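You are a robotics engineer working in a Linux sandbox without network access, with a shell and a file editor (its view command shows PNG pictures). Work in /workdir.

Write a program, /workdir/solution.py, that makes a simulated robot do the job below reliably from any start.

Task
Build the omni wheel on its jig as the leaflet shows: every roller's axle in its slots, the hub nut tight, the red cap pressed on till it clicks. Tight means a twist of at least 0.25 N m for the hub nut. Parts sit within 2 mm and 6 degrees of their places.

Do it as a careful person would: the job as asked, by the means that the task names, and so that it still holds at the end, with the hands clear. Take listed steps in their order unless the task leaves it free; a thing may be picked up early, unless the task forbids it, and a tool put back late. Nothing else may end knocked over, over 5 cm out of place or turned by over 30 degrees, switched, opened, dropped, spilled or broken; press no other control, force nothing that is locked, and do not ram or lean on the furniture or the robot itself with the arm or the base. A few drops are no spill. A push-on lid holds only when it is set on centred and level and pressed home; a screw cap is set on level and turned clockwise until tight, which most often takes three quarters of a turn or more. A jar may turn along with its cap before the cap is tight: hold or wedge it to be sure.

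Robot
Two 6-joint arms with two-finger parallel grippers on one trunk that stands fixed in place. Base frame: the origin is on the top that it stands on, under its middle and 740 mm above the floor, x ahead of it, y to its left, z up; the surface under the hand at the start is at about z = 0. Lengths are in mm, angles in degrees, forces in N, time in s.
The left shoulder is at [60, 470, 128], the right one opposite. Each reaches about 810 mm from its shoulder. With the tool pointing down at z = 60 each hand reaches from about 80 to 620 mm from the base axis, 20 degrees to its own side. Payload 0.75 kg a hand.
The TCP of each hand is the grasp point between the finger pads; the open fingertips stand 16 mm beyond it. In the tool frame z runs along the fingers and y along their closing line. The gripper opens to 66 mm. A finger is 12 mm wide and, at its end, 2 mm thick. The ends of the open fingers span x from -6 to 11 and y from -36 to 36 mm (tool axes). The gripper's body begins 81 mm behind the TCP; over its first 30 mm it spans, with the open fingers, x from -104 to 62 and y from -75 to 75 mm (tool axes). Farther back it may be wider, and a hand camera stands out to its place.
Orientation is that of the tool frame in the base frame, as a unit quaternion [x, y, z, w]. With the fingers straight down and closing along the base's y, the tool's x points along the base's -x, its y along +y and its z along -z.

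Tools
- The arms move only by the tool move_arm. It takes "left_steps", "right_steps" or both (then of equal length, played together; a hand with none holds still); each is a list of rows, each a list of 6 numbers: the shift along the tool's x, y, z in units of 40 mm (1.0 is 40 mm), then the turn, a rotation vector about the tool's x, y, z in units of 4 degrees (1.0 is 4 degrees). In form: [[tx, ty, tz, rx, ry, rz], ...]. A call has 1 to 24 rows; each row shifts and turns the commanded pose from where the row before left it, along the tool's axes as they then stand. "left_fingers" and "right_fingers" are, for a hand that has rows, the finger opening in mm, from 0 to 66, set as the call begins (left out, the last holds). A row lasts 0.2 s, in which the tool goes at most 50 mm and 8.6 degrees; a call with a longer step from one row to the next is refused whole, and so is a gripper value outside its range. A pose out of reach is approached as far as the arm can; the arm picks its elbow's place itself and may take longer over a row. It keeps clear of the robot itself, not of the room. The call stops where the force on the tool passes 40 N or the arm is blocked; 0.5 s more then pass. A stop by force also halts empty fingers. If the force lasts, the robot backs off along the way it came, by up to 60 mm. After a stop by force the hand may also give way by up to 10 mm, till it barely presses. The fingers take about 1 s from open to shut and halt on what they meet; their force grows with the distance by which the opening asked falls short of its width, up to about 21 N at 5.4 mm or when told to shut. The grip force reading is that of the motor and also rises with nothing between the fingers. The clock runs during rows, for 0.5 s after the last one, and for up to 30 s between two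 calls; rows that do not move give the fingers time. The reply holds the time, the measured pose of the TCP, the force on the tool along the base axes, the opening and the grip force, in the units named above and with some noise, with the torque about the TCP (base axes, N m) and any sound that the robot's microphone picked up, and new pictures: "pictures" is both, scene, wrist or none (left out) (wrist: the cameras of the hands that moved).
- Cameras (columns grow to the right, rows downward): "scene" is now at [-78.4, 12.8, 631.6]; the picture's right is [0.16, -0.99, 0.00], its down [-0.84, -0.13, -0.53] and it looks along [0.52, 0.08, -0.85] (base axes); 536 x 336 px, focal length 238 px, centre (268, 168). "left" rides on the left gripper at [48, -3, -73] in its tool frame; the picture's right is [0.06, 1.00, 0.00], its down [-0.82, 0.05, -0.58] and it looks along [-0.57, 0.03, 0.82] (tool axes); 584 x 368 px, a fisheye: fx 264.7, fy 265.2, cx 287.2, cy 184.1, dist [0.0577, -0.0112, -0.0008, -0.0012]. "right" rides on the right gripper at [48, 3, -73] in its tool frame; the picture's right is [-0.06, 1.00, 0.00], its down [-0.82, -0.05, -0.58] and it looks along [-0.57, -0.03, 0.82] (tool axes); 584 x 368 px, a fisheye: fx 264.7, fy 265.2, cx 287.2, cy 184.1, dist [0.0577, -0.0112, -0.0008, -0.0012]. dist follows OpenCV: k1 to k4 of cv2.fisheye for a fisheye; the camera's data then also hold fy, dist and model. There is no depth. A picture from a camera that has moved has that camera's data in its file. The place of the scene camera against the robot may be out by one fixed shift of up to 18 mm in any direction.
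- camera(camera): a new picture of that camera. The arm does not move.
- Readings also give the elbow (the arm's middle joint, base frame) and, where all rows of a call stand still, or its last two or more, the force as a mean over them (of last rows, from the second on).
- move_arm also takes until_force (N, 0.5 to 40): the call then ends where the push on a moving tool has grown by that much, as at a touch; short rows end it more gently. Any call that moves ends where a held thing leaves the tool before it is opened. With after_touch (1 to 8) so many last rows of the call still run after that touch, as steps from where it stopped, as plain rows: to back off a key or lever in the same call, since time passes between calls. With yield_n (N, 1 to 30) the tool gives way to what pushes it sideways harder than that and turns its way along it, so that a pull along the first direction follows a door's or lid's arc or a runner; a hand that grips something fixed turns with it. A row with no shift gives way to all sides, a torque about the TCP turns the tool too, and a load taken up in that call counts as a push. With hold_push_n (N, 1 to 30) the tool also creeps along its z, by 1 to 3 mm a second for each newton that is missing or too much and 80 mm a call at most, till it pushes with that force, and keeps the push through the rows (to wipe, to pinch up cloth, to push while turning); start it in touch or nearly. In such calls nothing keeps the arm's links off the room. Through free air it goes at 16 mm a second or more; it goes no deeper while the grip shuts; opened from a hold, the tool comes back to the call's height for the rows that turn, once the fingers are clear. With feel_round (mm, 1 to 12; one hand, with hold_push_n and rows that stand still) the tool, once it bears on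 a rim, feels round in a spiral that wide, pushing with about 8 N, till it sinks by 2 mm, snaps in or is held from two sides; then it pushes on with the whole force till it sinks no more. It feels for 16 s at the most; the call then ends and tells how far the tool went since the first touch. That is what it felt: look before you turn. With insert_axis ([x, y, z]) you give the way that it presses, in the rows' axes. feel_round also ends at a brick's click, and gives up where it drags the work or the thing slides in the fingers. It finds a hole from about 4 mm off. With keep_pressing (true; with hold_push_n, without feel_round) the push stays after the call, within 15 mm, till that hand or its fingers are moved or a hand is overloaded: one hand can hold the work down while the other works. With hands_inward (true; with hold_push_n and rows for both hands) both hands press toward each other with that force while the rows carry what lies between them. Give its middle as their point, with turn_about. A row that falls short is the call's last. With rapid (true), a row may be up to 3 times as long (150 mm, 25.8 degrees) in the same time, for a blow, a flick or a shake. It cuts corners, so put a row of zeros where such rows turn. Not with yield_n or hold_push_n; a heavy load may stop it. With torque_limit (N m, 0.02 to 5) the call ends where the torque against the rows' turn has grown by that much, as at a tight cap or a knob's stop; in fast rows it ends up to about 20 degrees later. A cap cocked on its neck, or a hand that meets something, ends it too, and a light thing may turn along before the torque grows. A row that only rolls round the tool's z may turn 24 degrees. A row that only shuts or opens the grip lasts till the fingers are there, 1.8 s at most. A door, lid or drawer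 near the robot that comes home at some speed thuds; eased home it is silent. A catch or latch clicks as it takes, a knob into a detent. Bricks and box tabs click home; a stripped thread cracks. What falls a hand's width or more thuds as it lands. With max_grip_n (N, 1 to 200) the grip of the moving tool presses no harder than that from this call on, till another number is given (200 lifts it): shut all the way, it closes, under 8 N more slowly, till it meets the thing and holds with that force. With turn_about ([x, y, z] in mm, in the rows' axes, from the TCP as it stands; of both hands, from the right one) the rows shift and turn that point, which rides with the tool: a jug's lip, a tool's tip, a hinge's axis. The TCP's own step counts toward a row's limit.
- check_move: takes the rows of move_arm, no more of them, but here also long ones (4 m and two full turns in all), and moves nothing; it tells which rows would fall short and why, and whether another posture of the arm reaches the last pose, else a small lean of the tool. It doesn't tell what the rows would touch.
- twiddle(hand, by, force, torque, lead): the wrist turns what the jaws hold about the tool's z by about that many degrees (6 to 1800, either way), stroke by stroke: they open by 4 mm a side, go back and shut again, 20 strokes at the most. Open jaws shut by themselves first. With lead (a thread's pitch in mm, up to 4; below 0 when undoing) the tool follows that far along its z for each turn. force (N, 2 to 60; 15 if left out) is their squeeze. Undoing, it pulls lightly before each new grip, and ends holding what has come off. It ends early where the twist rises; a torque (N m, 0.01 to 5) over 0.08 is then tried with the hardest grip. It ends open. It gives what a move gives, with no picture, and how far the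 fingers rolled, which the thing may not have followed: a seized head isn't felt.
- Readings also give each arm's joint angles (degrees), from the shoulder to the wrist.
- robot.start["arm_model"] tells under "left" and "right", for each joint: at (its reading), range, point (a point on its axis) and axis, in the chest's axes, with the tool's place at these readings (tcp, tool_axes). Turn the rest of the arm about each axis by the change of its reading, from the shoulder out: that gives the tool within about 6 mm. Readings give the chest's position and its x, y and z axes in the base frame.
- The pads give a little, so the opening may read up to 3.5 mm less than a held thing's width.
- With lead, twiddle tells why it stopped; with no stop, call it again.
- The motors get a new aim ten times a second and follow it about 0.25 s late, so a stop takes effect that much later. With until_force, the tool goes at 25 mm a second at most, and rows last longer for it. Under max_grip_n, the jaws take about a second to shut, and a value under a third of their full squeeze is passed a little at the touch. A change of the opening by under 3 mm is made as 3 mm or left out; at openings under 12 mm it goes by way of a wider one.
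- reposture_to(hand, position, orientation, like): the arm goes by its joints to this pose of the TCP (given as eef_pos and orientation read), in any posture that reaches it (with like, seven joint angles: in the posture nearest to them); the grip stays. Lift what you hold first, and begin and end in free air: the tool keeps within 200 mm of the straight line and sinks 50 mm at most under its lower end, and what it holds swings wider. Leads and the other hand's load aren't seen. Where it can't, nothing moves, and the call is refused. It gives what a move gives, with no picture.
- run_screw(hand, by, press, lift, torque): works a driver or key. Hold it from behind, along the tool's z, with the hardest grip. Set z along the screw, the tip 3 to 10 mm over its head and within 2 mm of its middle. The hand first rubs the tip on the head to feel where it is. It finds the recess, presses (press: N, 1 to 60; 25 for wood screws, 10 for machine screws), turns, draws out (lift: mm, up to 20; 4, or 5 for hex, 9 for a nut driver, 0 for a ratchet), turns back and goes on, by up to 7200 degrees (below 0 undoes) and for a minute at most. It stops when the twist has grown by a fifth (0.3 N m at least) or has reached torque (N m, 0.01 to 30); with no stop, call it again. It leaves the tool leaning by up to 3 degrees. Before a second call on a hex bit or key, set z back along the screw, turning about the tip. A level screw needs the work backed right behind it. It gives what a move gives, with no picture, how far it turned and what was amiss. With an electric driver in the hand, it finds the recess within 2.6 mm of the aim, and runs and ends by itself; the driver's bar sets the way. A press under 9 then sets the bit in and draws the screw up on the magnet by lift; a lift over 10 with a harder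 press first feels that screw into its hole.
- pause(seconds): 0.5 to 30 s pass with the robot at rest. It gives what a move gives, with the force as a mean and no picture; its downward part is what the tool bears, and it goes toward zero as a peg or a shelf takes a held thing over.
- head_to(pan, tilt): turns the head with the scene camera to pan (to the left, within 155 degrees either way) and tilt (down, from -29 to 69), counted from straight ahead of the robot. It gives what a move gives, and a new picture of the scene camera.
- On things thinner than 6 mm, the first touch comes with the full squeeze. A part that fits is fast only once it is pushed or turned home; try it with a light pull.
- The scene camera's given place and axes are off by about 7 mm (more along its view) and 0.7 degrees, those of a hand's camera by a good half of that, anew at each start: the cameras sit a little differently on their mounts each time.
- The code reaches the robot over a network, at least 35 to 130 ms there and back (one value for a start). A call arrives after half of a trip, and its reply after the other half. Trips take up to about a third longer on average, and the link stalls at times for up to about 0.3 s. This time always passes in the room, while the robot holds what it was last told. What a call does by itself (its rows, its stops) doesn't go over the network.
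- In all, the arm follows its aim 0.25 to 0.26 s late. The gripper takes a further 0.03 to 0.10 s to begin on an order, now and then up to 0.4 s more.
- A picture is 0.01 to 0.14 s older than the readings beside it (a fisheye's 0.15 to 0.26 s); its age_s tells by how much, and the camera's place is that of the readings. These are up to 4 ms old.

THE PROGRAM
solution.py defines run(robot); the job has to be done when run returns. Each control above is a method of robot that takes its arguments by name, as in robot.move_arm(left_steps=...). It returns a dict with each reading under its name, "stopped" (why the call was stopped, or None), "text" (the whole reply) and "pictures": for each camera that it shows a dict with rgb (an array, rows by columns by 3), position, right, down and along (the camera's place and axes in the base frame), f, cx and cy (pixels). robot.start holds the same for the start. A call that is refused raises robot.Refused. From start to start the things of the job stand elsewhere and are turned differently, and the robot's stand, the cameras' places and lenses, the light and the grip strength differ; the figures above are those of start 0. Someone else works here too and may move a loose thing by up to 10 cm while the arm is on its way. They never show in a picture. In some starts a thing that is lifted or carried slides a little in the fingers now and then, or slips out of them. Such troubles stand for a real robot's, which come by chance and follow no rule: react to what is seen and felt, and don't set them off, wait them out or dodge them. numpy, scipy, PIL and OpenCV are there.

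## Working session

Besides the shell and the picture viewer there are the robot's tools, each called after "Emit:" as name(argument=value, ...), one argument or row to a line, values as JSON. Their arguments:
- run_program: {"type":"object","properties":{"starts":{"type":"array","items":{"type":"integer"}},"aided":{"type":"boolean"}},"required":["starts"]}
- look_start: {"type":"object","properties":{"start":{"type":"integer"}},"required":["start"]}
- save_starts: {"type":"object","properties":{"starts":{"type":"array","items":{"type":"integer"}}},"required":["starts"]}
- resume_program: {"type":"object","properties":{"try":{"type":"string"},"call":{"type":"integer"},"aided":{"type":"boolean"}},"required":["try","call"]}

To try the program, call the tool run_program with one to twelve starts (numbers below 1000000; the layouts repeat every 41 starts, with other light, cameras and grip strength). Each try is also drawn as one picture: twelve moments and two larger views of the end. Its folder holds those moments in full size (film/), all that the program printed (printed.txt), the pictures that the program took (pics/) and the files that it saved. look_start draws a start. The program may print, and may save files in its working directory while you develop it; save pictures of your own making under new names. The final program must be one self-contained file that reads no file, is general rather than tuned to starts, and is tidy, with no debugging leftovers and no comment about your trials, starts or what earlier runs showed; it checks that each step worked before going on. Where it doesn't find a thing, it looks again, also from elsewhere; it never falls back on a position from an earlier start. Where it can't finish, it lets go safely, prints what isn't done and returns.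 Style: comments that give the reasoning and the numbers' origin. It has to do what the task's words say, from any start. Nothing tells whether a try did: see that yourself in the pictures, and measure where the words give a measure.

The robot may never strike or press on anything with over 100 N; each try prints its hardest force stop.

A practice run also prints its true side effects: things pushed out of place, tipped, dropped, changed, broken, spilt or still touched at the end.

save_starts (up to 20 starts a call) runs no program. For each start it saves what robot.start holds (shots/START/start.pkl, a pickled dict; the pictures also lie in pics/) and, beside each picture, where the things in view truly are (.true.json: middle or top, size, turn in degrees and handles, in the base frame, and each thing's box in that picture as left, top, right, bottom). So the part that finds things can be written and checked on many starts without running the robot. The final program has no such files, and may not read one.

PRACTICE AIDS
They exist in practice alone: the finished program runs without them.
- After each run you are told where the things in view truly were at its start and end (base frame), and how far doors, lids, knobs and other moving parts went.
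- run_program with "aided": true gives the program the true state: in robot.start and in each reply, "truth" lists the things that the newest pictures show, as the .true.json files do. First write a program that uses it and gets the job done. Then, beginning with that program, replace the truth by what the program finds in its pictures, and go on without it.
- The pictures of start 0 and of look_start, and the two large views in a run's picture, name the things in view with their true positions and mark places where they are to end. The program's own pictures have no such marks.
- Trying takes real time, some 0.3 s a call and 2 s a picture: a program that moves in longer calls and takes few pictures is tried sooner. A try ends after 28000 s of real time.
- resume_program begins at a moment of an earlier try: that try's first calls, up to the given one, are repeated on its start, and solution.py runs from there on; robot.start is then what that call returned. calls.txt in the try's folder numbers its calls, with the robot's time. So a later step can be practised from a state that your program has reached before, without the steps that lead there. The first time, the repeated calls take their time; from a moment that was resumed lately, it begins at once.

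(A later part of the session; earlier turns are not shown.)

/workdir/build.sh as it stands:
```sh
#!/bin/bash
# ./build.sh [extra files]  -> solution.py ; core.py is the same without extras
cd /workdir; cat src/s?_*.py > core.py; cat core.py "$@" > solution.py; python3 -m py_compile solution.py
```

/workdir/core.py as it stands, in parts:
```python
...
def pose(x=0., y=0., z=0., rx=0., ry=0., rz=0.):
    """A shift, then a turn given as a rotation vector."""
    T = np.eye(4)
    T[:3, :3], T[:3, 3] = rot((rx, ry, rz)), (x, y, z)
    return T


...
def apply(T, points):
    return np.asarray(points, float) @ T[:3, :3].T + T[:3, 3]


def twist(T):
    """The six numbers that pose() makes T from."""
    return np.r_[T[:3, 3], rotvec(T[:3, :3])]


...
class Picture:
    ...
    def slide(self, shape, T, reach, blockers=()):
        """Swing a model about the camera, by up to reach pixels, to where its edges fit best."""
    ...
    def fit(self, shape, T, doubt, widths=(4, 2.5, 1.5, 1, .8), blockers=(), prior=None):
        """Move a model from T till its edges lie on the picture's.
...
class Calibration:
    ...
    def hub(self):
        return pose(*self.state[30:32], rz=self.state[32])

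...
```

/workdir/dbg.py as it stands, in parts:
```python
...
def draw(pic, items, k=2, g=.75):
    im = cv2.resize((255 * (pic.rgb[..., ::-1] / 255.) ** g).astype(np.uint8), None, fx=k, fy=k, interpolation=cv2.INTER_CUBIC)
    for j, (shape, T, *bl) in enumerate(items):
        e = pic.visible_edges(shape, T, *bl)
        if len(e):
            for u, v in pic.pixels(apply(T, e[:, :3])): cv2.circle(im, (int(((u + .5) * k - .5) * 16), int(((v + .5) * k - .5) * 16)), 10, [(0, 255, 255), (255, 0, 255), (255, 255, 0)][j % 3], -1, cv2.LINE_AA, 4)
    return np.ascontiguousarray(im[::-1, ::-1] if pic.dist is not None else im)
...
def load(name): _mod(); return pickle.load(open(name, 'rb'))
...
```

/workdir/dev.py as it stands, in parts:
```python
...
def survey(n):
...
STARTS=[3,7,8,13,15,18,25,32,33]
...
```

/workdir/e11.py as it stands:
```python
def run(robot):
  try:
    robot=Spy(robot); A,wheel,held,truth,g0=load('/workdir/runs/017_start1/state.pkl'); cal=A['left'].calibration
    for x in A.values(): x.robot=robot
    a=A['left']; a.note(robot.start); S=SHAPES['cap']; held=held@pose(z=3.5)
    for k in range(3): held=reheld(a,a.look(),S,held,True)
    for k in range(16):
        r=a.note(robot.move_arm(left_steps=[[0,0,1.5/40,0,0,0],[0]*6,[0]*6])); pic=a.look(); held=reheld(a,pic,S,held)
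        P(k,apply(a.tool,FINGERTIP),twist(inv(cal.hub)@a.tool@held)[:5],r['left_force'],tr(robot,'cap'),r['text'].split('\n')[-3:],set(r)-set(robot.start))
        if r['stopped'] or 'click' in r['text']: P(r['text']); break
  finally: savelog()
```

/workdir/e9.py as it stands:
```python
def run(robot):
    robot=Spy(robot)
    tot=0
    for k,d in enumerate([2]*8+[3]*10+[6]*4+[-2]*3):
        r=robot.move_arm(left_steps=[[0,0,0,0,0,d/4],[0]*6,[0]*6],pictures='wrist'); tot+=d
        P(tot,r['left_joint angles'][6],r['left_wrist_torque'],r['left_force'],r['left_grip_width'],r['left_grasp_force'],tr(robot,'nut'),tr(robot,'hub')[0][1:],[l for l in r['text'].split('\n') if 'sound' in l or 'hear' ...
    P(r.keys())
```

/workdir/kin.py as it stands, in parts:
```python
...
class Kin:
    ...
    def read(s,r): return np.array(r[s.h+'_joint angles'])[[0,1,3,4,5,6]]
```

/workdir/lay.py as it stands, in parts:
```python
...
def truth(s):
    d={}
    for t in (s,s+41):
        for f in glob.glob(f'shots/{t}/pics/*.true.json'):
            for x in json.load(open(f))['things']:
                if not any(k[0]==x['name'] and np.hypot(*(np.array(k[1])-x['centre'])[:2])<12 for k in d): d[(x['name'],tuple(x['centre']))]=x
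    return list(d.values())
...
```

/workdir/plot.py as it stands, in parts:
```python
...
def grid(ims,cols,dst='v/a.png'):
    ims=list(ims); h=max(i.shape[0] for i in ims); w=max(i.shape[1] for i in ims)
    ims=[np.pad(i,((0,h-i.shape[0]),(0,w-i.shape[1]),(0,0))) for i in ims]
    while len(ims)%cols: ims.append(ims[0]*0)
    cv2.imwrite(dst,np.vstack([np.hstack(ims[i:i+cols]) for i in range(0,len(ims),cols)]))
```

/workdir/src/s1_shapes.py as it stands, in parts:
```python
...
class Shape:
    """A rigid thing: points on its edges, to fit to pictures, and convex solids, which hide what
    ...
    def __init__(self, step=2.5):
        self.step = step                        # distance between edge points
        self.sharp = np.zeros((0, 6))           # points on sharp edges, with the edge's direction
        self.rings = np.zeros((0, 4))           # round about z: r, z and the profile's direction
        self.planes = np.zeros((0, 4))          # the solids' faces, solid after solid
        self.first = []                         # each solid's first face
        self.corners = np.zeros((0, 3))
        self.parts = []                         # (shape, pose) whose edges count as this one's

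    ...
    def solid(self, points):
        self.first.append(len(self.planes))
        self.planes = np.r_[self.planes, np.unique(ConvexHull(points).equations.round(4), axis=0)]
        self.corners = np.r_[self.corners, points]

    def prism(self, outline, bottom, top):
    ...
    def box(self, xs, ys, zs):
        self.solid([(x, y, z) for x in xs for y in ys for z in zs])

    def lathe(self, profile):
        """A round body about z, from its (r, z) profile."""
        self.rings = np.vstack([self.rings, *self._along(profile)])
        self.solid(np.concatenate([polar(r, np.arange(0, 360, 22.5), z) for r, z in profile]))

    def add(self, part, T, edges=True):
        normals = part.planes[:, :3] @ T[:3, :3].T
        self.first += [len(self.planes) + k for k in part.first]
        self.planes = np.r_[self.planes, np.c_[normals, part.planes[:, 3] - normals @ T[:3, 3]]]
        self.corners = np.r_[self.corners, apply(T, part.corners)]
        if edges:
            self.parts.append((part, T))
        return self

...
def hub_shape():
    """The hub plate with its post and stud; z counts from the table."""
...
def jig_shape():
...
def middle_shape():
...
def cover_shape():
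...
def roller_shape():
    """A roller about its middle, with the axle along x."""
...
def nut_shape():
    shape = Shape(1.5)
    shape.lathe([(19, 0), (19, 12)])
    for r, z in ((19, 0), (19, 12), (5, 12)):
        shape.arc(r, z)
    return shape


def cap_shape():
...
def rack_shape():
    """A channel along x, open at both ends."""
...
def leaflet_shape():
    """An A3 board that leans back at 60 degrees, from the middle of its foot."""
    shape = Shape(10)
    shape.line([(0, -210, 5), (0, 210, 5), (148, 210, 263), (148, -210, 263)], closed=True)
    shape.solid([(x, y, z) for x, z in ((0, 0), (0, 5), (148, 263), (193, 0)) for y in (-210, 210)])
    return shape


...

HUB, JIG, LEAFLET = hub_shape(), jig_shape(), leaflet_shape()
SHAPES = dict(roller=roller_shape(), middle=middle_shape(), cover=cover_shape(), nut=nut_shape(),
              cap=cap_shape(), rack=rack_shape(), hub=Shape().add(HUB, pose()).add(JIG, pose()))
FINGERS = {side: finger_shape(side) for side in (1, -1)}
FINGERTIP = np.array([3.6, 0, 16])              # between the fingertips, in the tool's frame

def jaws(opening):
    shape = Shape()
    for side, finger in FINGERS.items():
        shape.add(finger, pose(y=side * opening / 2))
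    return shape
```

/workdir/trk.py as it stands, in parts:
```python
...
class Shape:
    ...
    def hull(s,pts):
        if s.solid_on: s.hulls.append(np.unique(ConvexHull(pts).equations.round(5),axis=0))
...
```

```bash
cd /workdir && wc -c e5.py e6.py e8.py e9.py e10.py e11.py e12.py; cat e6.py e8.py
```

```text
 4755 e5.py
 1831 e6.py
 1830 e8.py
  436 e9.py
 1242 e10.py
  701 e11.py
 1864 e12.py
12659 total
def run(robot):
  try:
    robot=Spy(robot); cal=Calibration(); A={s:Arm(robot,s,cal) for s in SIDES}
    truth={t['name']:t for t in robot.truth}; hub=truth['hub plate']; cal.state[30:]=hub['centre'][0]+2,hub['centre'][1],180
    for s,m in(('left',1),('right',-1)): jmove(A[s],down(280,m*480,260,0)); A[s].resync()
    wheel=Shape().add(HUB,pose()).add(JIG,pose(),False)
    for s in SIDES[::-1]: calib(A[s],wheel); park(A[s])
    for side,kind,zg,pitch,seat,crit,zs in(('left','middle',29,0,47,93,(88,80)),('right','cover',11.5,-24,74.3,83.3,(80,74))):
        a=A[side]; held=pick(robot,a,kind,T_of(truth[NAME[kind]],0),zg,pitch,3,66 if kind=='cover' else 58)
        goal,st,held=over(robot,a,kind,held,wheel,(122,99)); p=held[:3,3]; z0=apply(goal(0),p)[2]
        a.glide(a.swung(goal(crit-2),5,p),3); a.settle(a.swung(goal(crit-2),apply(a.tool,p)[2]-z0-crit+2,p),(.4,.4,2,.5,.5,1),p); P(' hover2',*st())
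        for z in zs: a.sink(z+z0,p,tries=2); P(' down',z,*st())
        pic=a.look(); reheld(a,pic,SHAPES[kind],held,True); P(tr(robot,kind))
        a.set_fingers(66); a.glide(raised(a.tool,60),6); pic=a.look(); S=SHAPES[kind]
        f=pic.fit(S,cal.hub@pose(z=seat),(2,2,3,1,1,2),blockers=[(wheel,cal.hub,.3)]); P(' placed',f.score,twist(inv(cal.hub)@f.pose),tr(robot,kind),save(pic,(S,f.pose),(wheel,cal.hub,[(S,f.pose,.3)]))); wheel.add(S,pose(z=seat)); park(a)
    a=A['left']; held=pick(robot,a,'nut',T_of(truth['hub nut'],0),3,0,1,56)
    goal,st,held=over(robot,a,'nut',held,wheel,(135,119)); p=held[:3,3]; z0=apply(goal(0),p)[2]
    a.sink(110+z0,p); P(' down',*st())
    for z in (105,100,96,92): a.glide(goal(z),1.5,free=False); P(' down',z,*st())
    pic=a.look(); reheld(a,pic,SHAPES['nut'],held,True); P(tr(robot,'nut'))
    dump((A,wheel,held,truth),'state.pkl'); P('calls',robot.n)
  finally: savelog()
def run(robot):
  try:
    robot=Spy(robot); A,wheel,held,truth=load('/workdir/runs/013_start1/state.pkl'); cal=A['left'].calibration
    for x in A.values(): x.robot=robot
    a=A['left']; S=SHAPES['nut']
    def st(tag,pic=False):
        r=a.reply
        P(tag,robot.n,round(robot.t,1),twist(inv(cal.hub)@a.tool@pose(z=14.9,ry=180))[:3],a.q[5].round(1),(a.aim-a.q)[5].round(2),r['left_force'],r['left_wrist_torque'],a.opening,r.get('sound'),r['stopped'])
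    st('begin')
    a.follow([a.q+(0,-.05,0,0,0,0)]); st('eased')
    a.set_fingers(48); st('open'); z=apply(a.tool,(0,0,14.9))[2]; nz=101
    for k in range(10):
        q=a.q.copy(); q[5]=-160; rows=np.linspace(a.q,q,int(abs(q[5]-a.q[5])/7.5)+2)[1:]
        a.follow(list(rows)); st('back')
        pic=a.look(); N0=cal.hub@pose(z=nz); pic.blockers.append((S,N0,1.5)); f=hubfit(a,pic,wheel,8); pic.blockers.pop()
        fn=pic.fit(S,f.pose@pose(z=nz),(1,1,3,1,1,.1),blockers=[(wheel,f.pose,.3)]); P(' nut',round(fn.score,2),fn.count,twist(inv(f.pose)@fn.pose),tr(robot,'nut'),tr(robot,'hub'),save(pic,(S,fn.pose),(wheel,f.pose,[(S,fn.pose,.3)])))
        nz=fn.pose[2,3]; g=pose(*fn.pose[:2,3],nz+3.5,rz=heading(a.tool@pose(ry=180)))@pose(ry=180)@pose(z=-14.9)
        a.settle(g,(.5,.5,1.2,.5,.5,30),(0,0,14.9)); st('centred'); a.set_fingers(0); st('shut')
        for j in range(2):
            n=7; rows=[[0,0,0,0,0,22/4]]*n
            a.note(robot.move_arm(left_steps=rows,torque_limit=.3)); a.aim[5]+=22*n; st(' turn')
            if a.reply['stopped']: break
        if a.reply['stopped']:
            P(a.reply['text']); a.note(robot.pause(seconds=.5)); st('pause'); a.look(); P(tr(robot,'nut'),tr(robot,'hub')); a.aim=a.q+a.play(a.q).mean(0); break
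        a.set_fingers(48)
    dump((A,wheel,held,truth),'state.pkl'); P('calls',robot.n)
  finally: savelog()
```

```bash
cd /workdir && cat e9.py e10.py e11.py e12.py; cat mm.py; cat runs/00[78]_start0/out.txt 2>/dev/null | head -60
```

```text
def run(robot):
    robot=Spy(robot)
    tot=0
    for k,d in enumerate([2]*8+[3]*10+[6]*4+[-2]*3):
        r=robot.move_arm(left_steps=[[0,0,0,0,0,d/4],[0]*6,[0]*6],pictures='wrist'); tot+=d
        P(tot,r['left_joint angles'][6],r['left_wrist_torque'],r['left_force'],r['left_grip_width'],r['left_grasp_force'],tr(robot,'nut'),tr(robot,'hub')[0][1:],[l for l in r['text'].split('\n') if 'sound' in l or 'hear' in l])
    P(r.keys())
def run(robot):
  try:
    robot=Spy(robot); A,wheel,held,truth=load('/workdir/runs/015_start1/state.pkl'); cal=A['left'].calibration
    for x in A.values(): x.robot=robot
    a=A['left']; a.note(robot.start); a.aim=a.q+a.play(a.q).mean(0); a.set_fingers(50); a.glide(raised(a.tool,50),8); a.resync()
    cal.spread[32,32]+=9
    wheel.add(SHAPES['nut'],pose(z=92.8)); S=SHAPES['cap']
    X=T_of(truth['thread cap'],0); w=a.inverse(X@pose(z=150,ry=180))[0]
    for yaw,pitch,z in((0,0,40),(0,-25,30),(0,25,25)):
        jmove(a,pose(*X[:3,3])@pose(z=z+60,rz=w+yaw)@pose(ry=180+pitch)@pose(-3,0,-14.9)); a.glide(pose(*X[:3,3])@pose(z=z,rz=w+yaw)@pose(ry=180+pitch)@pose(-3,0,-14.9),8); pic=a.look()
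        f=pic.fit(S,pic.slide(S,X,30),(5,5,2,1,1,.1)); P(f.score,twist(f.pose),save(pic,(S,f.pose)))
        a.glide(raised(a.tool,60),10)
    held=pick(robot,a,'cap',X,3,0,2,40)
    goal,st,held=over(robot,a,'cap',held,wheel,(135,120)); p=held[:3,3]; z0=apply(goal(0),p)[2]
    dump((A,wheel,held,truth,goal(0)),'state.pkl'); P('calls',robot.n)
    for z in (116,113,110,107,104,101,98): a.sink(z+z0,p,tries=1); pic=a.look(); P(' down',z,*st(),tr(robot,'cap'),a.reply['text'].split('\n')[-2:]); reheld(a,pic,S,held,True)
  finally: savelog()
def run(robot):
  try:
    robot=Spy(robot); A,wheel,held,truth,g0=load('/workdir/runs/017_start1/state.pkl'); cal=A['left'].calibration
    for x in A.values(): x.robot=robot
    a=A['left']; a.note(robot.start); S=SHAPES['cap']; held=held@pose(z=3.5)
    for k in range(3): held=reheld(a,a.look(),S,held,True)
    for k in range(16):
        r=a.note(robot.move_arm(left_steps=[[0,0,1.5/40,0,0,0],[0]*6,[0]*6])); pic=a.look(); held=reheld(a,pic,S,held)
        P(k,apply(a.tool,FINGERTIP),twist(inv(cal.hub)@a.tool@held)[:5],r['left_force'],tr(robot,'cap'),r['text'].split('\n')[-3:],set(r)-set(robot.start))
        if r['stopped'] or 'click' in r['text']: P(r['text']); break
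  finally: savelog()
def run(robot):
  try:
    robot=Spy(robot); cal=Calibration(); A={s:Arm(robot,s,cal) for s in SIDES}
    truth={t['name']:t for t in robot.truth}; hub=truth['hub plate']; cal.state[30:]=hub['centre'][0]+2,hub['centre'][1],180
    for s,m in(('left',1),('right',-1)): jmove(A[s],down(280,m*480,260,0)); A[s].resync()
    wheel=Shape().add(HUB,pose()).add(JIG,pose(),False)
    for s in SIDES[::-1]:
        a=A[s]; calib(a,wheel)
        # touch the jig plate's corner region / table near the hub, hub in view
        H=cal.hub[:3,3]; others=np.array([t['centre'][:2] for t in robot.start['truth'] if t['name'] not in('hub plate',)])
        best=max(range(120,241,5),key=lambda t:min(60,np.linalg.norm(others-(H+polar(125,t))[:2],axis=1).min())-abs(t-180)*.05); p=H+polar(125,best)
        g=down(p[0],p[1],15+14.9,best+180); jmove(a,raised(g,140),fingers=10); a.glide(g,12); pic=a.look(); hubfit(a,pic,wheel,8)
        S=jaws(a.opening); pic.blockers.clear(); f=pic.fit(S,a.tool,(3,3,3,1,1,1)); P('fingers',f.score,twist(inv(a.tool)@f.pose),save(pic,(S,a.tool)))
        for z in (9,6,4,2,0,-2,-4):
            a.sink(z,tries=1); P(s,z,apply(a.tool,FINGERTIP)[2].round(2),a.reply[s+'_force'])
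        a.follow([a.q+(0,.5,0,0,0,0)],free=False); P('press',apply(a.tool,FINGERTIP)[2].round(2),a.reply[s+'_force']); pic=a.look(); f=pic.fit(wheel,cal.hub,(5,5,5,3,3,3)); P('tip by hub',apply(inv(f.pose)@a.tool,FINGERTIP)[2],f.count,np.sqrt(np.diag(f.spread)))
        a.glide(raised(a.tool,100),10); park(a)
    L,R=A['left'],A['right']; views=[]
    for k,yaw in enumerate((-60,30,-150,-15)):
        jmove(L,down(200,130,170,yaw),fingers=44)
        if k==0: jmove(R,pose(200,-110,200,rz=90)@pose(ry=180-40)@pose(rz=0))
        pic=R.look(); views.append((pic,L.tool,L.opening)); save(pic,(jaws(L.opening),L.tool))
    dump(views,'views.pkl')
  finally: savelog()
import sys,cv2,glob,numpy as np
from plot import grid
# mm.py RUN cols scale x0,y0,x1,y1 ids...   (box in units of the 584x368 picture, turned upright)
d,cols,k,box=sys.argv[1:5]; out=[]
for i in sys.argv[5:]:
    f=sorted(glob.glob(f'{d}/{i}*.[pj][np]g'))[0]; im=cv2.imread(f)
    if 'pics/' in f and 'scene' not in f: im=im[::-1,::-1]
    s=round(im.shape[1]/584)
    if box!='-': b=[int(x)*s for x in box.split(',')]; im=im[b[1]:b[3],b[0]:b[2]]
    im=cv2.resize(np.ascontiguousarray(im),None,fx=float(k)/s,fy=float(k)/s,interpolation=cv2.INTER_CUBIC if float(k)>s else cv2.INTER_AREA); cv2.putText(im,f.split('/')[-1][:-4],(4,14),0,.5,(0,255,255),1); out.append(im)
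grid(out,int(cols))
```

```bash
cd /workdir && cat e5.py; ls runs; tail -30 runs/009_start1/out.txt runs/008_start0/out.txt 2>/dev/null | cut -c1-220; cat plot.py | head -30
```

```text
OUT=open('out.txt','w')
def P(*a): print(*a,file=OUT,flush=True)
def T_of(t,z=None): return pose(*t['centre'][:2],t['centre'][2] if z is None else z,rz=t['yaw'])
def run(robot):
    robot=Spy(robot); cal=Calibration(); A={s:Arm(robot,s,cal) for s in SIDES}
    truth=robot.truth; hub=[t for t in truth if t['name']=='hub plate'][0]; cal.state[30:]=hub['centre'][0]+2+5,hub['centre'][1]-4,182
    for s,m in(('left',1),('right',-1)): jmove(A[s],down(280,m*480,260,0)); A[s].resync()
    a=A['left']; N=[0]
    def save(pic,*items): N[0]+=1; cv2.imwrite(f'd{N[0]:03d}.png',draw(pic,items)); return N[0]
    def hubfit(pic,shape=HUB,reach=20):
        T=pic.slide(shape,cal.hub,reach); f=pic.fit(shape,T,(5,5,5,3,3,3)); d=twist(inv(cal.hub)@f.pose)
        ok=a.learn_from(pic,f,lambda:cal.hub); P(' hub',round(f.score,2),f.count,d,ok,twist(inv(cal.hub)@f.pose)); return f
    H=cal.hub[:3,3]
    for k,(yaw,pitch,roll,z) in enumerate([(-57,0,0,190),(30,8,10,170),(-140,12,-8,165),(-57,25,0,160)]):
        g=down(H[0],H[1],z,yaw,pitch,roll)@pose(x=15); jmove(a,g); pic=a.look()
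        if k==0:
            S=jaws(a.opening); pic.blockers.clear(); T=pic.slide(S,a.tool,16); f=pic.fit(S,T,(3,3,3,1,1,1)); P('fingers',f.score,twist(inv(a.tool)@f.pose),np.sqrt(np.diag(f.spread)))
            a.learn_from(pic,f,lambda:a.tool); pic.blockers.append((S,a.tool,1.2))
        f=hubfit(pic,reach=60 if k<2 else 30)
    P('cal',cal.of('left'),cal.state[30:]); save(pic,(HUB,f.pose))
    rollers=[T_of(t) for t in truth if t['name']=='rubber roller' and t['centre'][1]>-30 and t['centre'][0]<420]
    R=SHAPES['roller']; wheel=Shape().add(HUB,pose())
    def best(cands): return max(cands,key=lambda T:min(a.slack(T),40)-abs(a.joints_for(T)[5])*.1)
    def near(T): 
        t=min([t for t in robot.truth if t['name']=='rubber roller'],key=lambda t:np.linalg.norm(T[:3,3]-t['centre'])); return t['centre'],t['yaw'],t['tilt']
    G=pose(ry=180)@pose(*(-FINGERTIP+(0,0,6.5)))
    for k in range(5):
        X=rollers[k]; g=best([X@pose(rz=f)@G for f in(0,180)])
        jmove(a,raised(g,140),fingers=44); a.glide(raised(g,45),20); pic=a.look()
        f=pic.fit(R,pic.slide(R,X,40),(5,5,2,.1,1,10)); P('roller',k,round(f.score,2),twist(inv(X)@f.pose)); save(pic,(R,f.pose)); X=f.pose
        g=best([X@pose(rz=f)@G for f in(0,180)]); a.glide(raised(g,12),8); a.settle(raised(g,12),(.8,.8,3,1,1,1)); a.glide(g,3); a.settle(g,(1,1,1.5,1,1,1),tries=2)
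        P(' grasp err',twist(inv(g)@a.tool)); a.set_fingers(0); held=inv(a.tool)@X; held[1,3]=0
        a.glide(raised(g,125),15); pic=a.look(); pic.blockers=[(jaws(a.opening),a.tool,.3)]
        f=pic.fit(R,a.tool@held,(2,1,2,.1,3,2)); P(' held',a.opening,round(f.score,2),twist(inv(a.tool@held)@f.pose),np.sqrt(np.diag(f.spread))); held=inv(a.tool)@f.pose; save(pic,(R,f.pose))
        def goal(hubT):
            S=hubT@pose(rz=36+72*k)@pose(SLOT_RADIUS,0,HUB_TOP-AXLE_DEPTH,rz=90)
            return [S@pose(rx=8)@pose(rz=f)@inv(held) for f in(0,180)]
        i=int(np.argmax([min(a.slack(T),40)-abs(a.joints_for(T)[5])*.1 for T in goal(cal.hub)])); g=goal(cal.hub)[i]; P(' slack',a.slack(g),a.joints_for(g))
        jmove(a,raised(g,100)); a.glide(raised(g,25),10)
        for h in(25,10):
            if h==10: a.glide(raised(g,10),3); a.settle(raised(g,10),(.6,.6,2,1,1,.7),held[:3,3])
            pic=a.look(); pic.blockers.append((R,a.tool@held,1.5)); f=hubfit(pic,wheel,8); pic.blockers=[(jaws(a.opening),a.tool,.3)]
            fr=pic.fit(R,a.tool@held,(2,1,2,.1,3,2)); P(' held',round(fr.score,2),twist(inv(a.tool@held)@fr.pose)); held=inv(a.tool)@fr.pose; g=goal(f.pose)[i]
        save(pic,(R,fr.pose),(wheel,f.pose,[(R,fr.pose,1)])); hubT=f.pose
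        S=hubT@pose(rz=36+72*k)@pose(SLOT_RADIUS,0,0,rz=90); st=lambda:(twist(inv(S)@a.tool@held)[:3],a.reply['left_force'])
        a.settle(raised(g,9),(.6,.6,2,1,1,.7),held[:3,3]); P(' hover',*st(),robot.n)
        a.glide(raised(g,-2),1.5,free=False); P(' down',*st())
        a.glide(raised(g,-5),1.5,free=False); P(' down',*st())
        pic=a.look(); pic.blockers=[(jaws(a.opening),a.tool,.3)]; fr=pic.fit(R,a.tool@held,(2,1,2,.1,5,2),blockers=[(wheel,hubT,.5)]); P(' held',round(fr.score,2),twist(inv(a.tool@held)@fr.pose),near(fr.pose)); save(pic,(R,fr.pose),(wheel,hubT,[(R,fr.pose,1)]))
        a.follow([a.q]); a.set_fingers(32); a.glide(raised(a.tool,40),6); pic=a.look()
        S0=S@pose(z=43); f=hubfit(pic,wheel,8); fr=pic.fit(R,S0,(2,2,2,.1,5,5),blockers=[(wheel,f.pose,.5)]); P(' placed',round(fr.score,2),twist(inv(f.pose@pose(rz=36+72*k)@pose(SLOT_RADIUS,0,0,rz=90))@fr.pose),near(fr.pose),robot.n); save(pic,(R,fr.pose),(wheel,f.pose,[(R,fr.pose,1)]))
        wheel.add(R,inv(hubT)@S0,False); a.glide(raised(a.tool,60),15)
    savelog()
002_start1
005_start0
006_start0
007_start0
008_start0
008_start1
009_start1
010_start0
011_start1
012_start1
013_start1
014_start1
015_start1
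016_start1
017_start1
018_start1
019_start0
019_start1
020_start10
020_start13
020_start15
020_start18
020_start25
020_start3
020_start32
020_start33
020_start7
020_start8
import numpy as np, cv2
def panel(series,w=260,h=220,xl=None,yl=None,title='',line=False):
    im=np.full((h,w,3),255,np.uint8); X=np.concatenate([np.asarray(s[0],float) for s in series]); Y=np.concatenate([np.asarray(s[1],float) for s in series])
    xl=xl or (X.min(),X.max()+1e-9); yl=yl or (Y.min(),Y.max()+1e-9)
    f=lambda x,y:(int(30+(x-xl[0])/(xl[1]-xl[0])*(w-36)),int(h-16-(y-yl[0])/(yl[1]-yl[0])*(h-22)))
    def ticks(l):
        s=10**np.floor(np.log10((l[1]-l[0])/3)); s*=5 if (l[1]-l[0])/s>16 else 2 if (l[1]-l[0])/s>7 else 1
        return np.arange(np.ceil(l[0]/s)*s,l[1],s)
    for t in ticks(xl): cv2.line(im,f(t,yl[0]),f(t,yl[1]),(215,)*3); cv2.putText(im,f'{round(t,3):g}',(f(t,0)[0]-8,h-3),0,.33,0)
    for t in ticks(yl): cv2.line(im,f(xl[0],t),f(xl[1],t),(215,)*3); cv2.putText(im,f'{round(t,3):g}',(0,f(0,t)[1]+3),0,.33,0)
    for k,s in enumerate(series):
        col=cv2.applyColorMap((np.clip(s[2],0,1)*255).astype(np.uint8)[None],cv2.COLORMAP_JET)[0] if len(s)>2 else [[(200,0,0),(0,0,220),(0,150,0),(0,140,200),(150,0,150),(90,90,90)][k%6]]*len(s[0])
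        P=[f(x,y) for x,y in zip(s[0],s[1])]
        for i,(p,c) in enumerate(zip(P,col)):
            c=[int(v) for v in c]; cv2.circle(im,p,2 if not line else 1,c,-1)
            if line and i: cv2.line(im,P[i-1],p,c,1,cv2.LINE_AA)
    cv2.putText(im,title,(34,14),0,.4,0); return im
def grid(ims,cols,dst='v/a.png'):
    ims=list(ims); h=max(i.shape[0] for i in ims); w=max(i.shape[1] for i in ims)
    ims=[np.pad(i,((0,h-i.shape[0]),(0,w-i.shape[1]),(0,0))) for i in ims]
    while len(ims)%cols: ims.append(ims[0]*0)
    cv2.imwrite(dst,np.vstack([np.hstack(ims[i:i+cols]) for i in range(0,len(ims),cols)]))
```

```bash
cd /workdir && cat > g3.py <<'E'
import pickle,numpy as np,collections
np.set_printoptions(suppress=True,linewidth=200,precision=2)
R=pickle.load(open('g1.pkl','rb'))
for x in R:
    lum=x['col'].mean()/x['tab'].mean(); rg=x['col'][0]/x['col'][1]; bg=x['col'][2]/x['col'][1]
    if x['shown']<.9: continue
    k=x['kind']
    ok=dict(roller=lum<.7 and .8<rg<1.2 and .8<bg<1.2 and x['score']>.65,middle=rg>1.25 and bg<.9 and x['score']>.4,cover=bg>1.35,nut=lum>.95 and x['score']>.65 and .85<rg<1.15,cap=rg>1.5 and x['score']>.45)[k]
    if ok and x['d']>14 or x['d']<14 and (not ok or x['score']<.75 and k!='cap'): print(k,'F' if x['d']>14 else 'T',x['n'],x['i'],round(x['score'],2),round(lum,2),round(rg,2),round(bg,2),x['T'][:3,3],round(x['near'][0]),x['near'][1],round(x['dist']))
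E
python3 g3.py | awk '{k=$1 $2 $(NF-2); c[k]++; if(c[k]<=9) print}'
```

```text
cap F 3 0 0.66 0.98 2.72 0.9 [566.06 -52.55   0.34] 39 leaflet 431
cap F 3 0 0.57 0.48 1.77 0.64 [470.25 -19.89  -0.26] 64 leaflet 354
cap F 3 4 0.69 0.44 2.31 0.93 [493.83  79.36   0.23] 117 leaflet 509
cap F 3 4 0.46 1.32 2.02 0.58 [223.58 283.41   0.29] 54 middle plate 358
cap F 3 5 0.49 0.11 2.18 0.5 [169.53 305.21   0.07] 4 middle plate 348
cap F 3 5 0.7 0.4 1.9 0.94 [491.76  80.76  -1.74] 119 leaflet 516
cap F 3 5 0.49 1.36 1.95 0.57 [223.67 318.63   0.18] 52 middle plate 356
cap F 3 5 0.53 1.5 1.95 0.52 [176.66 356.91   0.28] 52 middle plate 359
cap F 3 6 0.48 1.07 2.01 0.57 [223.1  284.01   0.21] 53 middle plate 341
cap F 3 6 0.54 1.54 1.99 0.53 [220.72 319.25   0.27] 49 middle plate 345
cap F 3 7 0.57 0.36 2.29 0.94 [475.46  78.24  -0.2 ] 123 leaflet 413
cap F 3 7 0.71 0.42 2.4 0.96 [518.89 -20.22   0.56] 18 leaflet 481
nut F 3 8 0.68 0.96 1.09 0.96 [643.27  -9.64   0.06] 112 leaflet 530
cap F 3 8 0.56 0.36 2.22 0.92 [478.15  76.66  -0.42] 121 leaflet 401
cap F 3 8 0.66 0.42 2.58 0.95 [528.74 -23.3    0.1 ] 9 leaflet 476
cap F 3 9 0.68 0.81 2.46 0.84 [ 496.53 -176.77   -0.08] 135 rubber roller 395
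cap F 3 9 0.78 1.08 1.53 0.85 [ 520.41 -167.52   -0.12] 137 leaflet 412
cap F 3 13 0.9 0.87 2.16 0.86 [ 493.31 -160.07   -0.55] 128 rubber roller 498
cap F 3 14 0.89 0.87 2.19 0.84 [ 496.19 -159.92   -0.52] 131 rubber roller 511
nut F 3 15 0.77 1.07 0.99 0.92 [ 666.2  -123.84    0.07] 162 leaflet 586
cap F 3 15 0.9 0.95 2.07 0.85 [ 488.   -160.01   -0.47] 123 rubber roller 455
cap F 3 16 0.8 0.95 2.03 0.86 [ 478.83 -158.61   -0.6 ] 114 rubber roller 398
cap F 3 16 0.64 0.45 1.73 0.68 [460.85 -47.8    0.39] 74 leaflet 431
cap F 3 17 0.84 0.92 2.18 0.85 [ 481.6  -157.74   -0.7 ] 116 rubber roller 385
cap F 3 17 0.5 1.08 1.64 0.73 [484.57 -19.98  -0.82] 50 leaflet 442
cap F 3 17 0.51 0.48 1.79 0.67 [463.56 -46.49  -0.04] 71 leaflet 419
roller T 7 0 0.53 0.33 1.01 0.9 [ 574.28 -267.64   11.63] 6 rubber roller 517
nut F 7 0 0.75 1.47 1.01 0.9 [620.33 -26.78   0.17] 192 thread cap 448
cap F 7 0 0.74 0.41 2.72 0.85 [587.82 141.89  -0.85] 179 rubber roller 420
cap F 7 0 0.58 0.53 2.03 0.56 [539.32   3.35  -0.84] 126 thread cap 382
cap F 7 0 0.68 0.9 2.42 0.85 [633.64 -28.84   1.02] 205 thread cap 459
nut F 7 4 0.68 1.06 1.12 0.95 [541.02 126.63   0.12] 130 rubber roller 535
cap F 7 4 0.72 0.44 2.59 0.82 [579.37 110.33   0.07] 164 rubber roller 566
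cap F 7 4 0.56 1.24 2.01 0.56 [253.6  356.81   0.74] 51 middle plate 386
cap F 7 4 0.8 0.42 2.64 0.81 [649.68  22.14  -0.22] 234 thread cap 646
nut F 7 5 0.72 1.13 1.09 0.87 [548.91 123.75   0.29] 137 rubber roller 553
cap F 7 5 0.75 0.46 2.55 0.8 [584.54 110.48  -0.07] 169 rubber roller 583
cap F 7 5 0.61 1.64 1.96 0.55 [240.31 446.78   0.22] 48 middle plate 412
nut F 7 6 0.68 1.29 1.0 0.89 [537.18 122.12   0.9 ] 125 rubber roller 492
cap F 7 6 0.48 0.14 3.25 0.5 [273.25 407.62  -0.48] 7 middle plate 385
cap F 7 8 0.84 0.42 2.73 0.83 [626.35  15.07  -0.11] 209 thread cap 518
roller F 7 17 0.69 0.68 0.89 1.07 [583.26  69.55  12.95] 167 rubber roller 530
roller F 7 17 0.71 0.43 0.85 1.01 [ 583.75 -131.59   11.97] 133 rubber roller 438
roller F 8 4 0.7 0.62 1.11 0.89 [590.97  46.07  12.13] 156 rubber roller 585
roller F 8 8 0.67 0.49 1.15 0.83 [572.26  43.03  12.3 ] 138 rubber roller 461
roller F 8 13 0.72 0.34 1.14 0.86 [586.69 -82.54  13.36] 166 rubber roller 568
roller F 8 13 0.69 0.62 1.0 1.01 [563.54 -94.51  12.65] 153 rubber roller 548
roller F 8 17 0.69 0.32 1.12 0.85 [574.31 -76.24  12.71] 152 rubber roller 446
cap F 13 0 0.71 0.42 2.88 0.86 [570.42 116.93  -0.25] 141 thread cap 403
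cap F 13 0 0.73 0.81 2.27 0.83 [ 552.24 -196.24   -0.8 ] 125 hub nut 465
cap F 13 4 0.74 0.45 2.55 0.84 [562.97  82.1    0.15] 168 thread cap 553
cap F 13 5 0.84 0.45 2.01 0.82 [557.17  85.56  -1.76] 163 thread cap 564
roller F 13 8 0.68 0.55 1.19 0.88 [535.29 -83.05  12.28] 118 rubber roller 514
cap F 13 8 0.59 0.48 2.64 0.87 [547.04  83.32   0.34] 161 thread cap 437
cap F 13 9 0.66 0.87 2.54 0.85 [ 552.28 -176.57   -0.12] 135 hub nut 401
cap F 13 13 0.91 0.94 2.26 0.85 [ 550.03 -150.71   -0.25] 150 hub nut 535
cap F 13 14 0.9 0.79 2.22 0.82 [ 552.89 -151.45   -0.53] 151 hub nut 548
cap F 13 15 0.88 0.95 2.26 0.83 [ 544.96 -151.56   -0.44] 145 hub nut 486
cap F 13 16 0.87 1.02 2.26 0.84 [ 535.53 -150.83   -0.3 ] 139 hub nut 422
cap F 13 17 0.88 0.93 2.38 0.84 [ 538.9  -152.2    -0.59] 141 hub nut 410
roller F 15 4 0.86 0.51 1.03 0.95 [ 102.38 -137.58   13.08] 15 rubber roller 528
middle F 15 4 0.84 1.07 1.77 0.62 [241.36 307.33   4.27] 17 middle plate 359
middle F 15 5 0.83 1.1 1.88 0.61 [240.26 307.14   4.34] 16 middle plate 355
middle F 15 6 0.86 1.05 2.04 0.51 [240.12 308.03   3.77] 16 middle plate 342
cap F 15 9 0.67 0.48 2.74 0.8 [ 98.12 138.38  -0.08] 20 thread cap 413
cap F 18 0 0.73 0.8 1.93 0.88 [546.98 -86.26  -1.08] 183 hub nut 456
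nut F 18 8 0.66 1.6 1.04 0.98 [571.23  38.62  -0.22] 147 rubber roller 468
roller T 18 13 0.71 0.44 0.97 1.04 [181.49 160.78  12.45] 14 rubber roller 543
cap F 25 0 0.59 0.41 2.74 0.86 [538.36 104.16  -0.61] 155 leaflet 411
cap F 25 0 0.59 0.53 1.8 0.6 [490.51 -33.7   -0.03] 61 leaflet 369
middle T 25 4 0.41 0.9 1.5 0.79 [450.92 342.37  -1.53] 11 middle plate 460
cap F 25 4 0.65 0.47 2.26 0.87 [522.58  63.49  -0.05] 117 leaflet 535
middle T 25 5 0.41 0.93 1.53 0.8 [448.75 342.47  -0.48] 13 middle plate 466
cap F 25 5 0.7 0.45 2.37 0.85 [524.67  64.18   0.02] 117 leaflet 547
cap F 25 8 0.57 0.4 2.2 0.87 [502.52  63.24  -0.64] 122 leaflet 419
cap F 25 9 0.68 0.86 2.39 0.9 [ 518.4  -192.51   -0.03] 146 leaflet 405
cap F 25 9 0.81 0.9 1.59 0.92 [ 543.16 -185.85    0.06] 136 leaflet 422
cap F 25 9 0.66 0.44 2.56 0.82 [531.37 123.39  -0.56] 174 leaflet 459
cap F 25 13 0.88 0.85 2.12 0.88 [ 513.43 -169.64   -0.32] 125 leaflet 499
cap F 25 14 0.9 0.8 2.22 0.86 [ 515.71 -171.01   -0.28] 126 leaflet 512
cap F 25 15 0.88 0.91 2.34 0.89 [ 508.12 -170.57   -0.39] 127 leaflet 453
nut F 25 16 0.83 1.1 0.98 0.92 [ 651.05 -135.38    0.13] 133 leaflet 489
cap F 25 16 0.82 0.99 2.17 0.87 [ 498.86 -170.61   -0.68] 131 leaflet 393
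cap F 25 16 0.56 0.46 1.76 0.66 [480.19 -58.32   0.27] 69 leaflet 423
nut F 25 17 0.83 1.12 0.98 0.91 [ 666.72 -132.91    0.08] 144 leaflet 493
cap F 25 17 0.81 0.9 2.29 0.87 [ 501.57 -170.63   -0.71] 130 leaflet 381
cover F 32 13 0.95 0.77 0.65 1.71 [ 400.54 -385.19    1.17] 14 cover plate 444
nut F 33 8 0.77 1.8 0.96 0.98 [587.66  69.29   0.55] 150 rubber roller 463
```

```bash
cd /workdir && cat > g4.py <<'E'
exec(open('dev.py').read())
import collections
D=collections.defaultdict(list)
for s in range(41):
    T=lay.truth(s); hub=[t for t in T if t['name']=='hub plate']
    for t in T:
        D[t['name']].append([*t['centre'],t.get('yaw',0),t.get('tilt',0),*(np.array(t['centre'][:2])-hub[0]['centre'][:2] if hub else (np.nan,np.nan))])
for k,v in D.items():
    v=np.array(v,float); print(k,len(v)); print('  ',np.nanmin(v,0),'\n  ',np.nanmax(v,0))
print(np.array(D['leaflet'])[:12]); print([t for t in lay.truth(3) if t['name'] in('leaflet','roller rack')])
print(np.round(np.array(D['roller rack'])[:,[3,5,6]]).astype(int).tolist())
E
python3 g4.py
```

```text
rubber roller 410
   [ -16. -445.   12. -180.    0. -264. -399.] 
   [581. 463.  16. 179. 147. 283. 403.]
middle plate 41
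   [  74.  257.   18. -180.    0. -174.  231.] 
   [465. 546.  18. 167.   0. 214. 446.]
cover plate 41
   [  91. -535.    9. -177.    0. -207. -435.] 
   [ 482. -180.    9.  176.    0.  184. -252.]
hub nut 41
   [ 100. -423.    6. -177.    0. -198. -423.] 
   [575. 109.   6. 177.   0. 277.   9.]
thread cap 41
   [  44.  -63.    7. -177.    0. -254.  -85.] 
   [604. 429.   7. 172.   0. 306. 429.]
hub plate 39
   [ 248. -100.   66.  -90.    0.    0.    0.] 
   [298. 100.  66. -90.   0.   0.   0.]
roller rack 53
   [ 240. -270.   10.  -93.    0.   -8. -174.] 
   [343. 270.  10. -85.   0.  52. 170.]
[]
[{'name': 'roller rack', 'centre': [290.0, 120.0, 10.0], 'size': [64.0, 244.0, 20.0], 'yaw': -90.0, 'tilt': 0, 'foot_top_z': [0.0, 20.0], 'box': [207, 137, 232, 213]}]
[[-90, 42, -170], [-90, 42, -170], [-90, 42, 170], [-90, 42, -170], [-90, 42, 170], [-90, 42, -170], [-90, 42, 170], [-90, 42, -170], [-90, 42, 170], [-90, 42, -170], [-90, 42, 170], [-90, 42, -170], [-85, 52, -159], [-90, 42, 170], [-90, 42, -170], [-90, 42, 170], [-90, 42, 170], [-90, 42, -170], [-90, 42, -170], [-90, 42, 170], [-89, 30, -170], [-90, 42, 170], [-90, 42, -170], [-93, 45, -161], [-90, 42, 170], [-89, -8, -174], [-90, 42, -170], [-90, 42, 170], [-90, 42, -170], [-90, 42, -170], [-90, 42, -170], [-90, 42, -170], [-90, 42, -170], [-90, 42, -170], [-90, 42, 170], [-90, 42, -170], [-90, 42, -170], [-90, 42, -170], [-90, 42, 170], [-90, 42, -170], [-91, 26, 155], [-90, 42, -170], [-90, 42, 170], [-90, 42, -170], [-90, 42, -170], [-90, 42, -170], [-90, -9223372036854775808, -9223372036854775808], [-90, -9223372036854775808, -9223372036854775808], [-90, 42, 170], [-90, 42, -170], [-90, 42, 170], [-90, -9223372036854775808, -9223372036854775808], [-90, -9223372036854775808, -9223372036854775808]]/workdir/g4.py:11: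 RuntimeWarning: invalid value encountered in cast
  print(np.round(np.array(D['roller rack'])[:,[3,5,6]]).astype(int).tolist())
```

```bash
cd /workdir && python3 - <<'E'
import re
p='src/s1_shapes.py'; s=open(p).read()
s=s.replace("""        self.corners = np.zeros((0, 3))
        self.parts""","""        self.corners = np.zeros((0, 3))         # the solids' corners
        self.skin = np.zeros((0, 3))            # and points between them, 8 mm apart at most
        self.parts""")
s=s.replace("""        self.first.append(len(self.planes))
        self.planes = np.r_[self.planes, np.unique(ConvexHull(points).equations.round(4), axis=0)]
        self.corners = np.r_[self.corners, points]
""","""        hull = ConvexHull(points)
        self.first.append(len(self.planes))
        self.planes = np.r_[self.planes, np.unique(hull.equations.round(4), axis=0)]
        self.corners = np.r_[self.corners, points]
        ends = hull.points[hull.simplices[:, [0, 1, 1, 2, 2, 0]].reshape(-1, 2)]
        skin = np.concatenate([np.linspace(a, b, int(np.linalg.norm(b - a) / 8) + 2) for a, b in ends])
        self.skin = np.r_[self.skin, np.unique(skin.round(2), axis=0)]
""")
s=s.replace("""        self.corners = np.r_[self.corners, apply(T, part.corners)]
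""","""        self.corners = np.r_[self.corners, apply(T, part.corners)]
        self.skin = np.r_[self.skin, apply(T, part.skin)]
""")
s=s.replace('''HUB, JIG, LEAFLET = hub_shape(), jig_shape(), leaflet_shape()
SHAPES = dict(roller=roller_shape(), middle=middle_shape(), cover=cover_shape(), nut=nut_shape(),
              cap=cap_shape(), rack=rack_shape(), hub=Shape().add(HUB, pose()).add(JIG, pose()))
''','''def body_shape():
    """The gripper's body as the task gives it, the camera, and the wrist behind them."""
    shape = Shape()
    shape.box((-104, 62), (-75, 75), (-111, -81))
    shape.box((30, 66), (-22, 22), (-81, -64))
    shape.box((-70, 70), (-55, 55), (-250, -111))
    return shape


def stand_shape(shoulders):
    """The robot's mast with its foot, and the bases of the arms."""
    shape, base = Shape(), Shape()
    shape.lathe([(55, 0), (55, 100)])
    shape.lathe([(22, 100), (22, 450)])
    base.lathe([(100, 0), (100, 75)])
    for x, y, _ in shoulders:
        shape.add(base, pose(x, y))
    return shape


HUB, JIG, BODY = hub_shape(), jig_shape(), body_shape()
SHAPES = dict(roller=roller_shape(), middle=middle_shape(), cover=cover_shape(), nut=nut_shape(), cap=cap_shape(),
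              rack=rack_shape(), leaflet=leaflet_shape(), hub=Shape().add(HUB, pose()).add(JIG, pose()))
''')
s=s.replace('''def jaws(opening):
    shape''','''@cache
def jaws(opening):
    shape''')
open(p,'w').write(s)
E
./build.sh; cat > g5.py <<'E'
exec(open('dev.py').read())
import time
ims=[]
for n in STARTS:
    A,scene,pics,tr=survey(n); L=SHAPES['leaflet']; t0=time.time()
    fs=[scene.fit(L,scene.slide(L,pose(x,y,rz=r),24),(40,40,10,1,1,8),(8,4,2.5,1.5,1,.8)) for x in (420,480,540) for y in(-120,-40,40,120) for r in(-8,8)]
    fs.sort(key=lambda f:-f.score); print(n,[round(f.score,2) for f in fs[:8]],fs[0].count,twist(fs[0].pose),[(t['centre'],t.get('yaw'),t['size']) for t in tr if t['name']=='leaflet'][:1],round(time.time()-t0,2))
    ims.append(draw(scene,[(L,fs[0].pose)],1))
print(A['left'].links,{k:(len(s.skin),len(s.corners),len(s.planes)) for k,s in SHAPES.items()})
grid(ims[:6],3)
E
rm -f v/a.png; python3 g5.py
```

```text
3 [0.95, 0.9, 0.9, 0.89, 0.89, 0.82, 0.82, 0.8] 144 [426.37 -47.6   -2.54  -3.32   0.05  -3.77] [([533.0, -31.0, 133.0], -89.0, [420.0, 193.0, 265.0])] 0.28
7 [0.9, 0.89, 0.87, 0.86, 0.84, 0.8, 0.77, 0.71] 107 [512.37   1.36  -1.72   1.27  -0.25   2.69] [] 0.25
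8 [1.0, 1.0, 1.0, 0.94, 0.93, 0.9, 0.89, 0.89] 144 [503.98  41.12   2.34  -2.44  -0.05  -2.35] [] 0.3
13 [0.92, 0.92, 0.9, 0.9, 0.89, 0.88, 0.88, 0.84] 144 [494.31 -18.19   2.59  -1.81  -0.58  -4.57] [] 0.29
15 [0.94, 0.93, 0.93, 0.92, 0.91, 0.91, 0.89, 0.84] 91 [523.41 -41.51 -21.86  -0.09   1.89   3.17] [] 0.22
18 [0.95, 0.94, 0.94, 0.92, 0.9, 0.89, 0.88, 0.8] 144 [473.17  79.02 -15.93  -1.08   1.21  -0.87] [] 0.29
25 [0.92, 0.9, 0.89, 0.83, 0.83, 0.82, 0.81, 0.77] 98 [451.61 -48.54   1.26   0.33  -1.26   0.12] [([549.0, -50.0, 133.0], -90.0, [420.0, 193.0, 265.0])] 0.25
32 [0.94, 0.94, 0.93, 0.93, 0.92, 0.92, 0.92, 0.92] 144 [519.41 -13.52 -13.08   1.87  -0.89   4.15] [] 0.28
33 [0.86, 0.82, 0.79, 0.78, 0.77, 0.7, 0.69, 0.67] 102 [493.92  92.85   1.87  -1.63  -1.96   3.39] [] 0.26
[305.92 299.98 199.71] {'roller': (272, 176, 134), 'middle': (1453, 264, 176), 'cover': (636, 132, 88), 'nut': (140, 32, 18), 'cap': (105, 48, 34), 'rack': (826, 24, 18), 'leaflet': (687, 8, 6), 'hub': (1484, 219, 142)}
```

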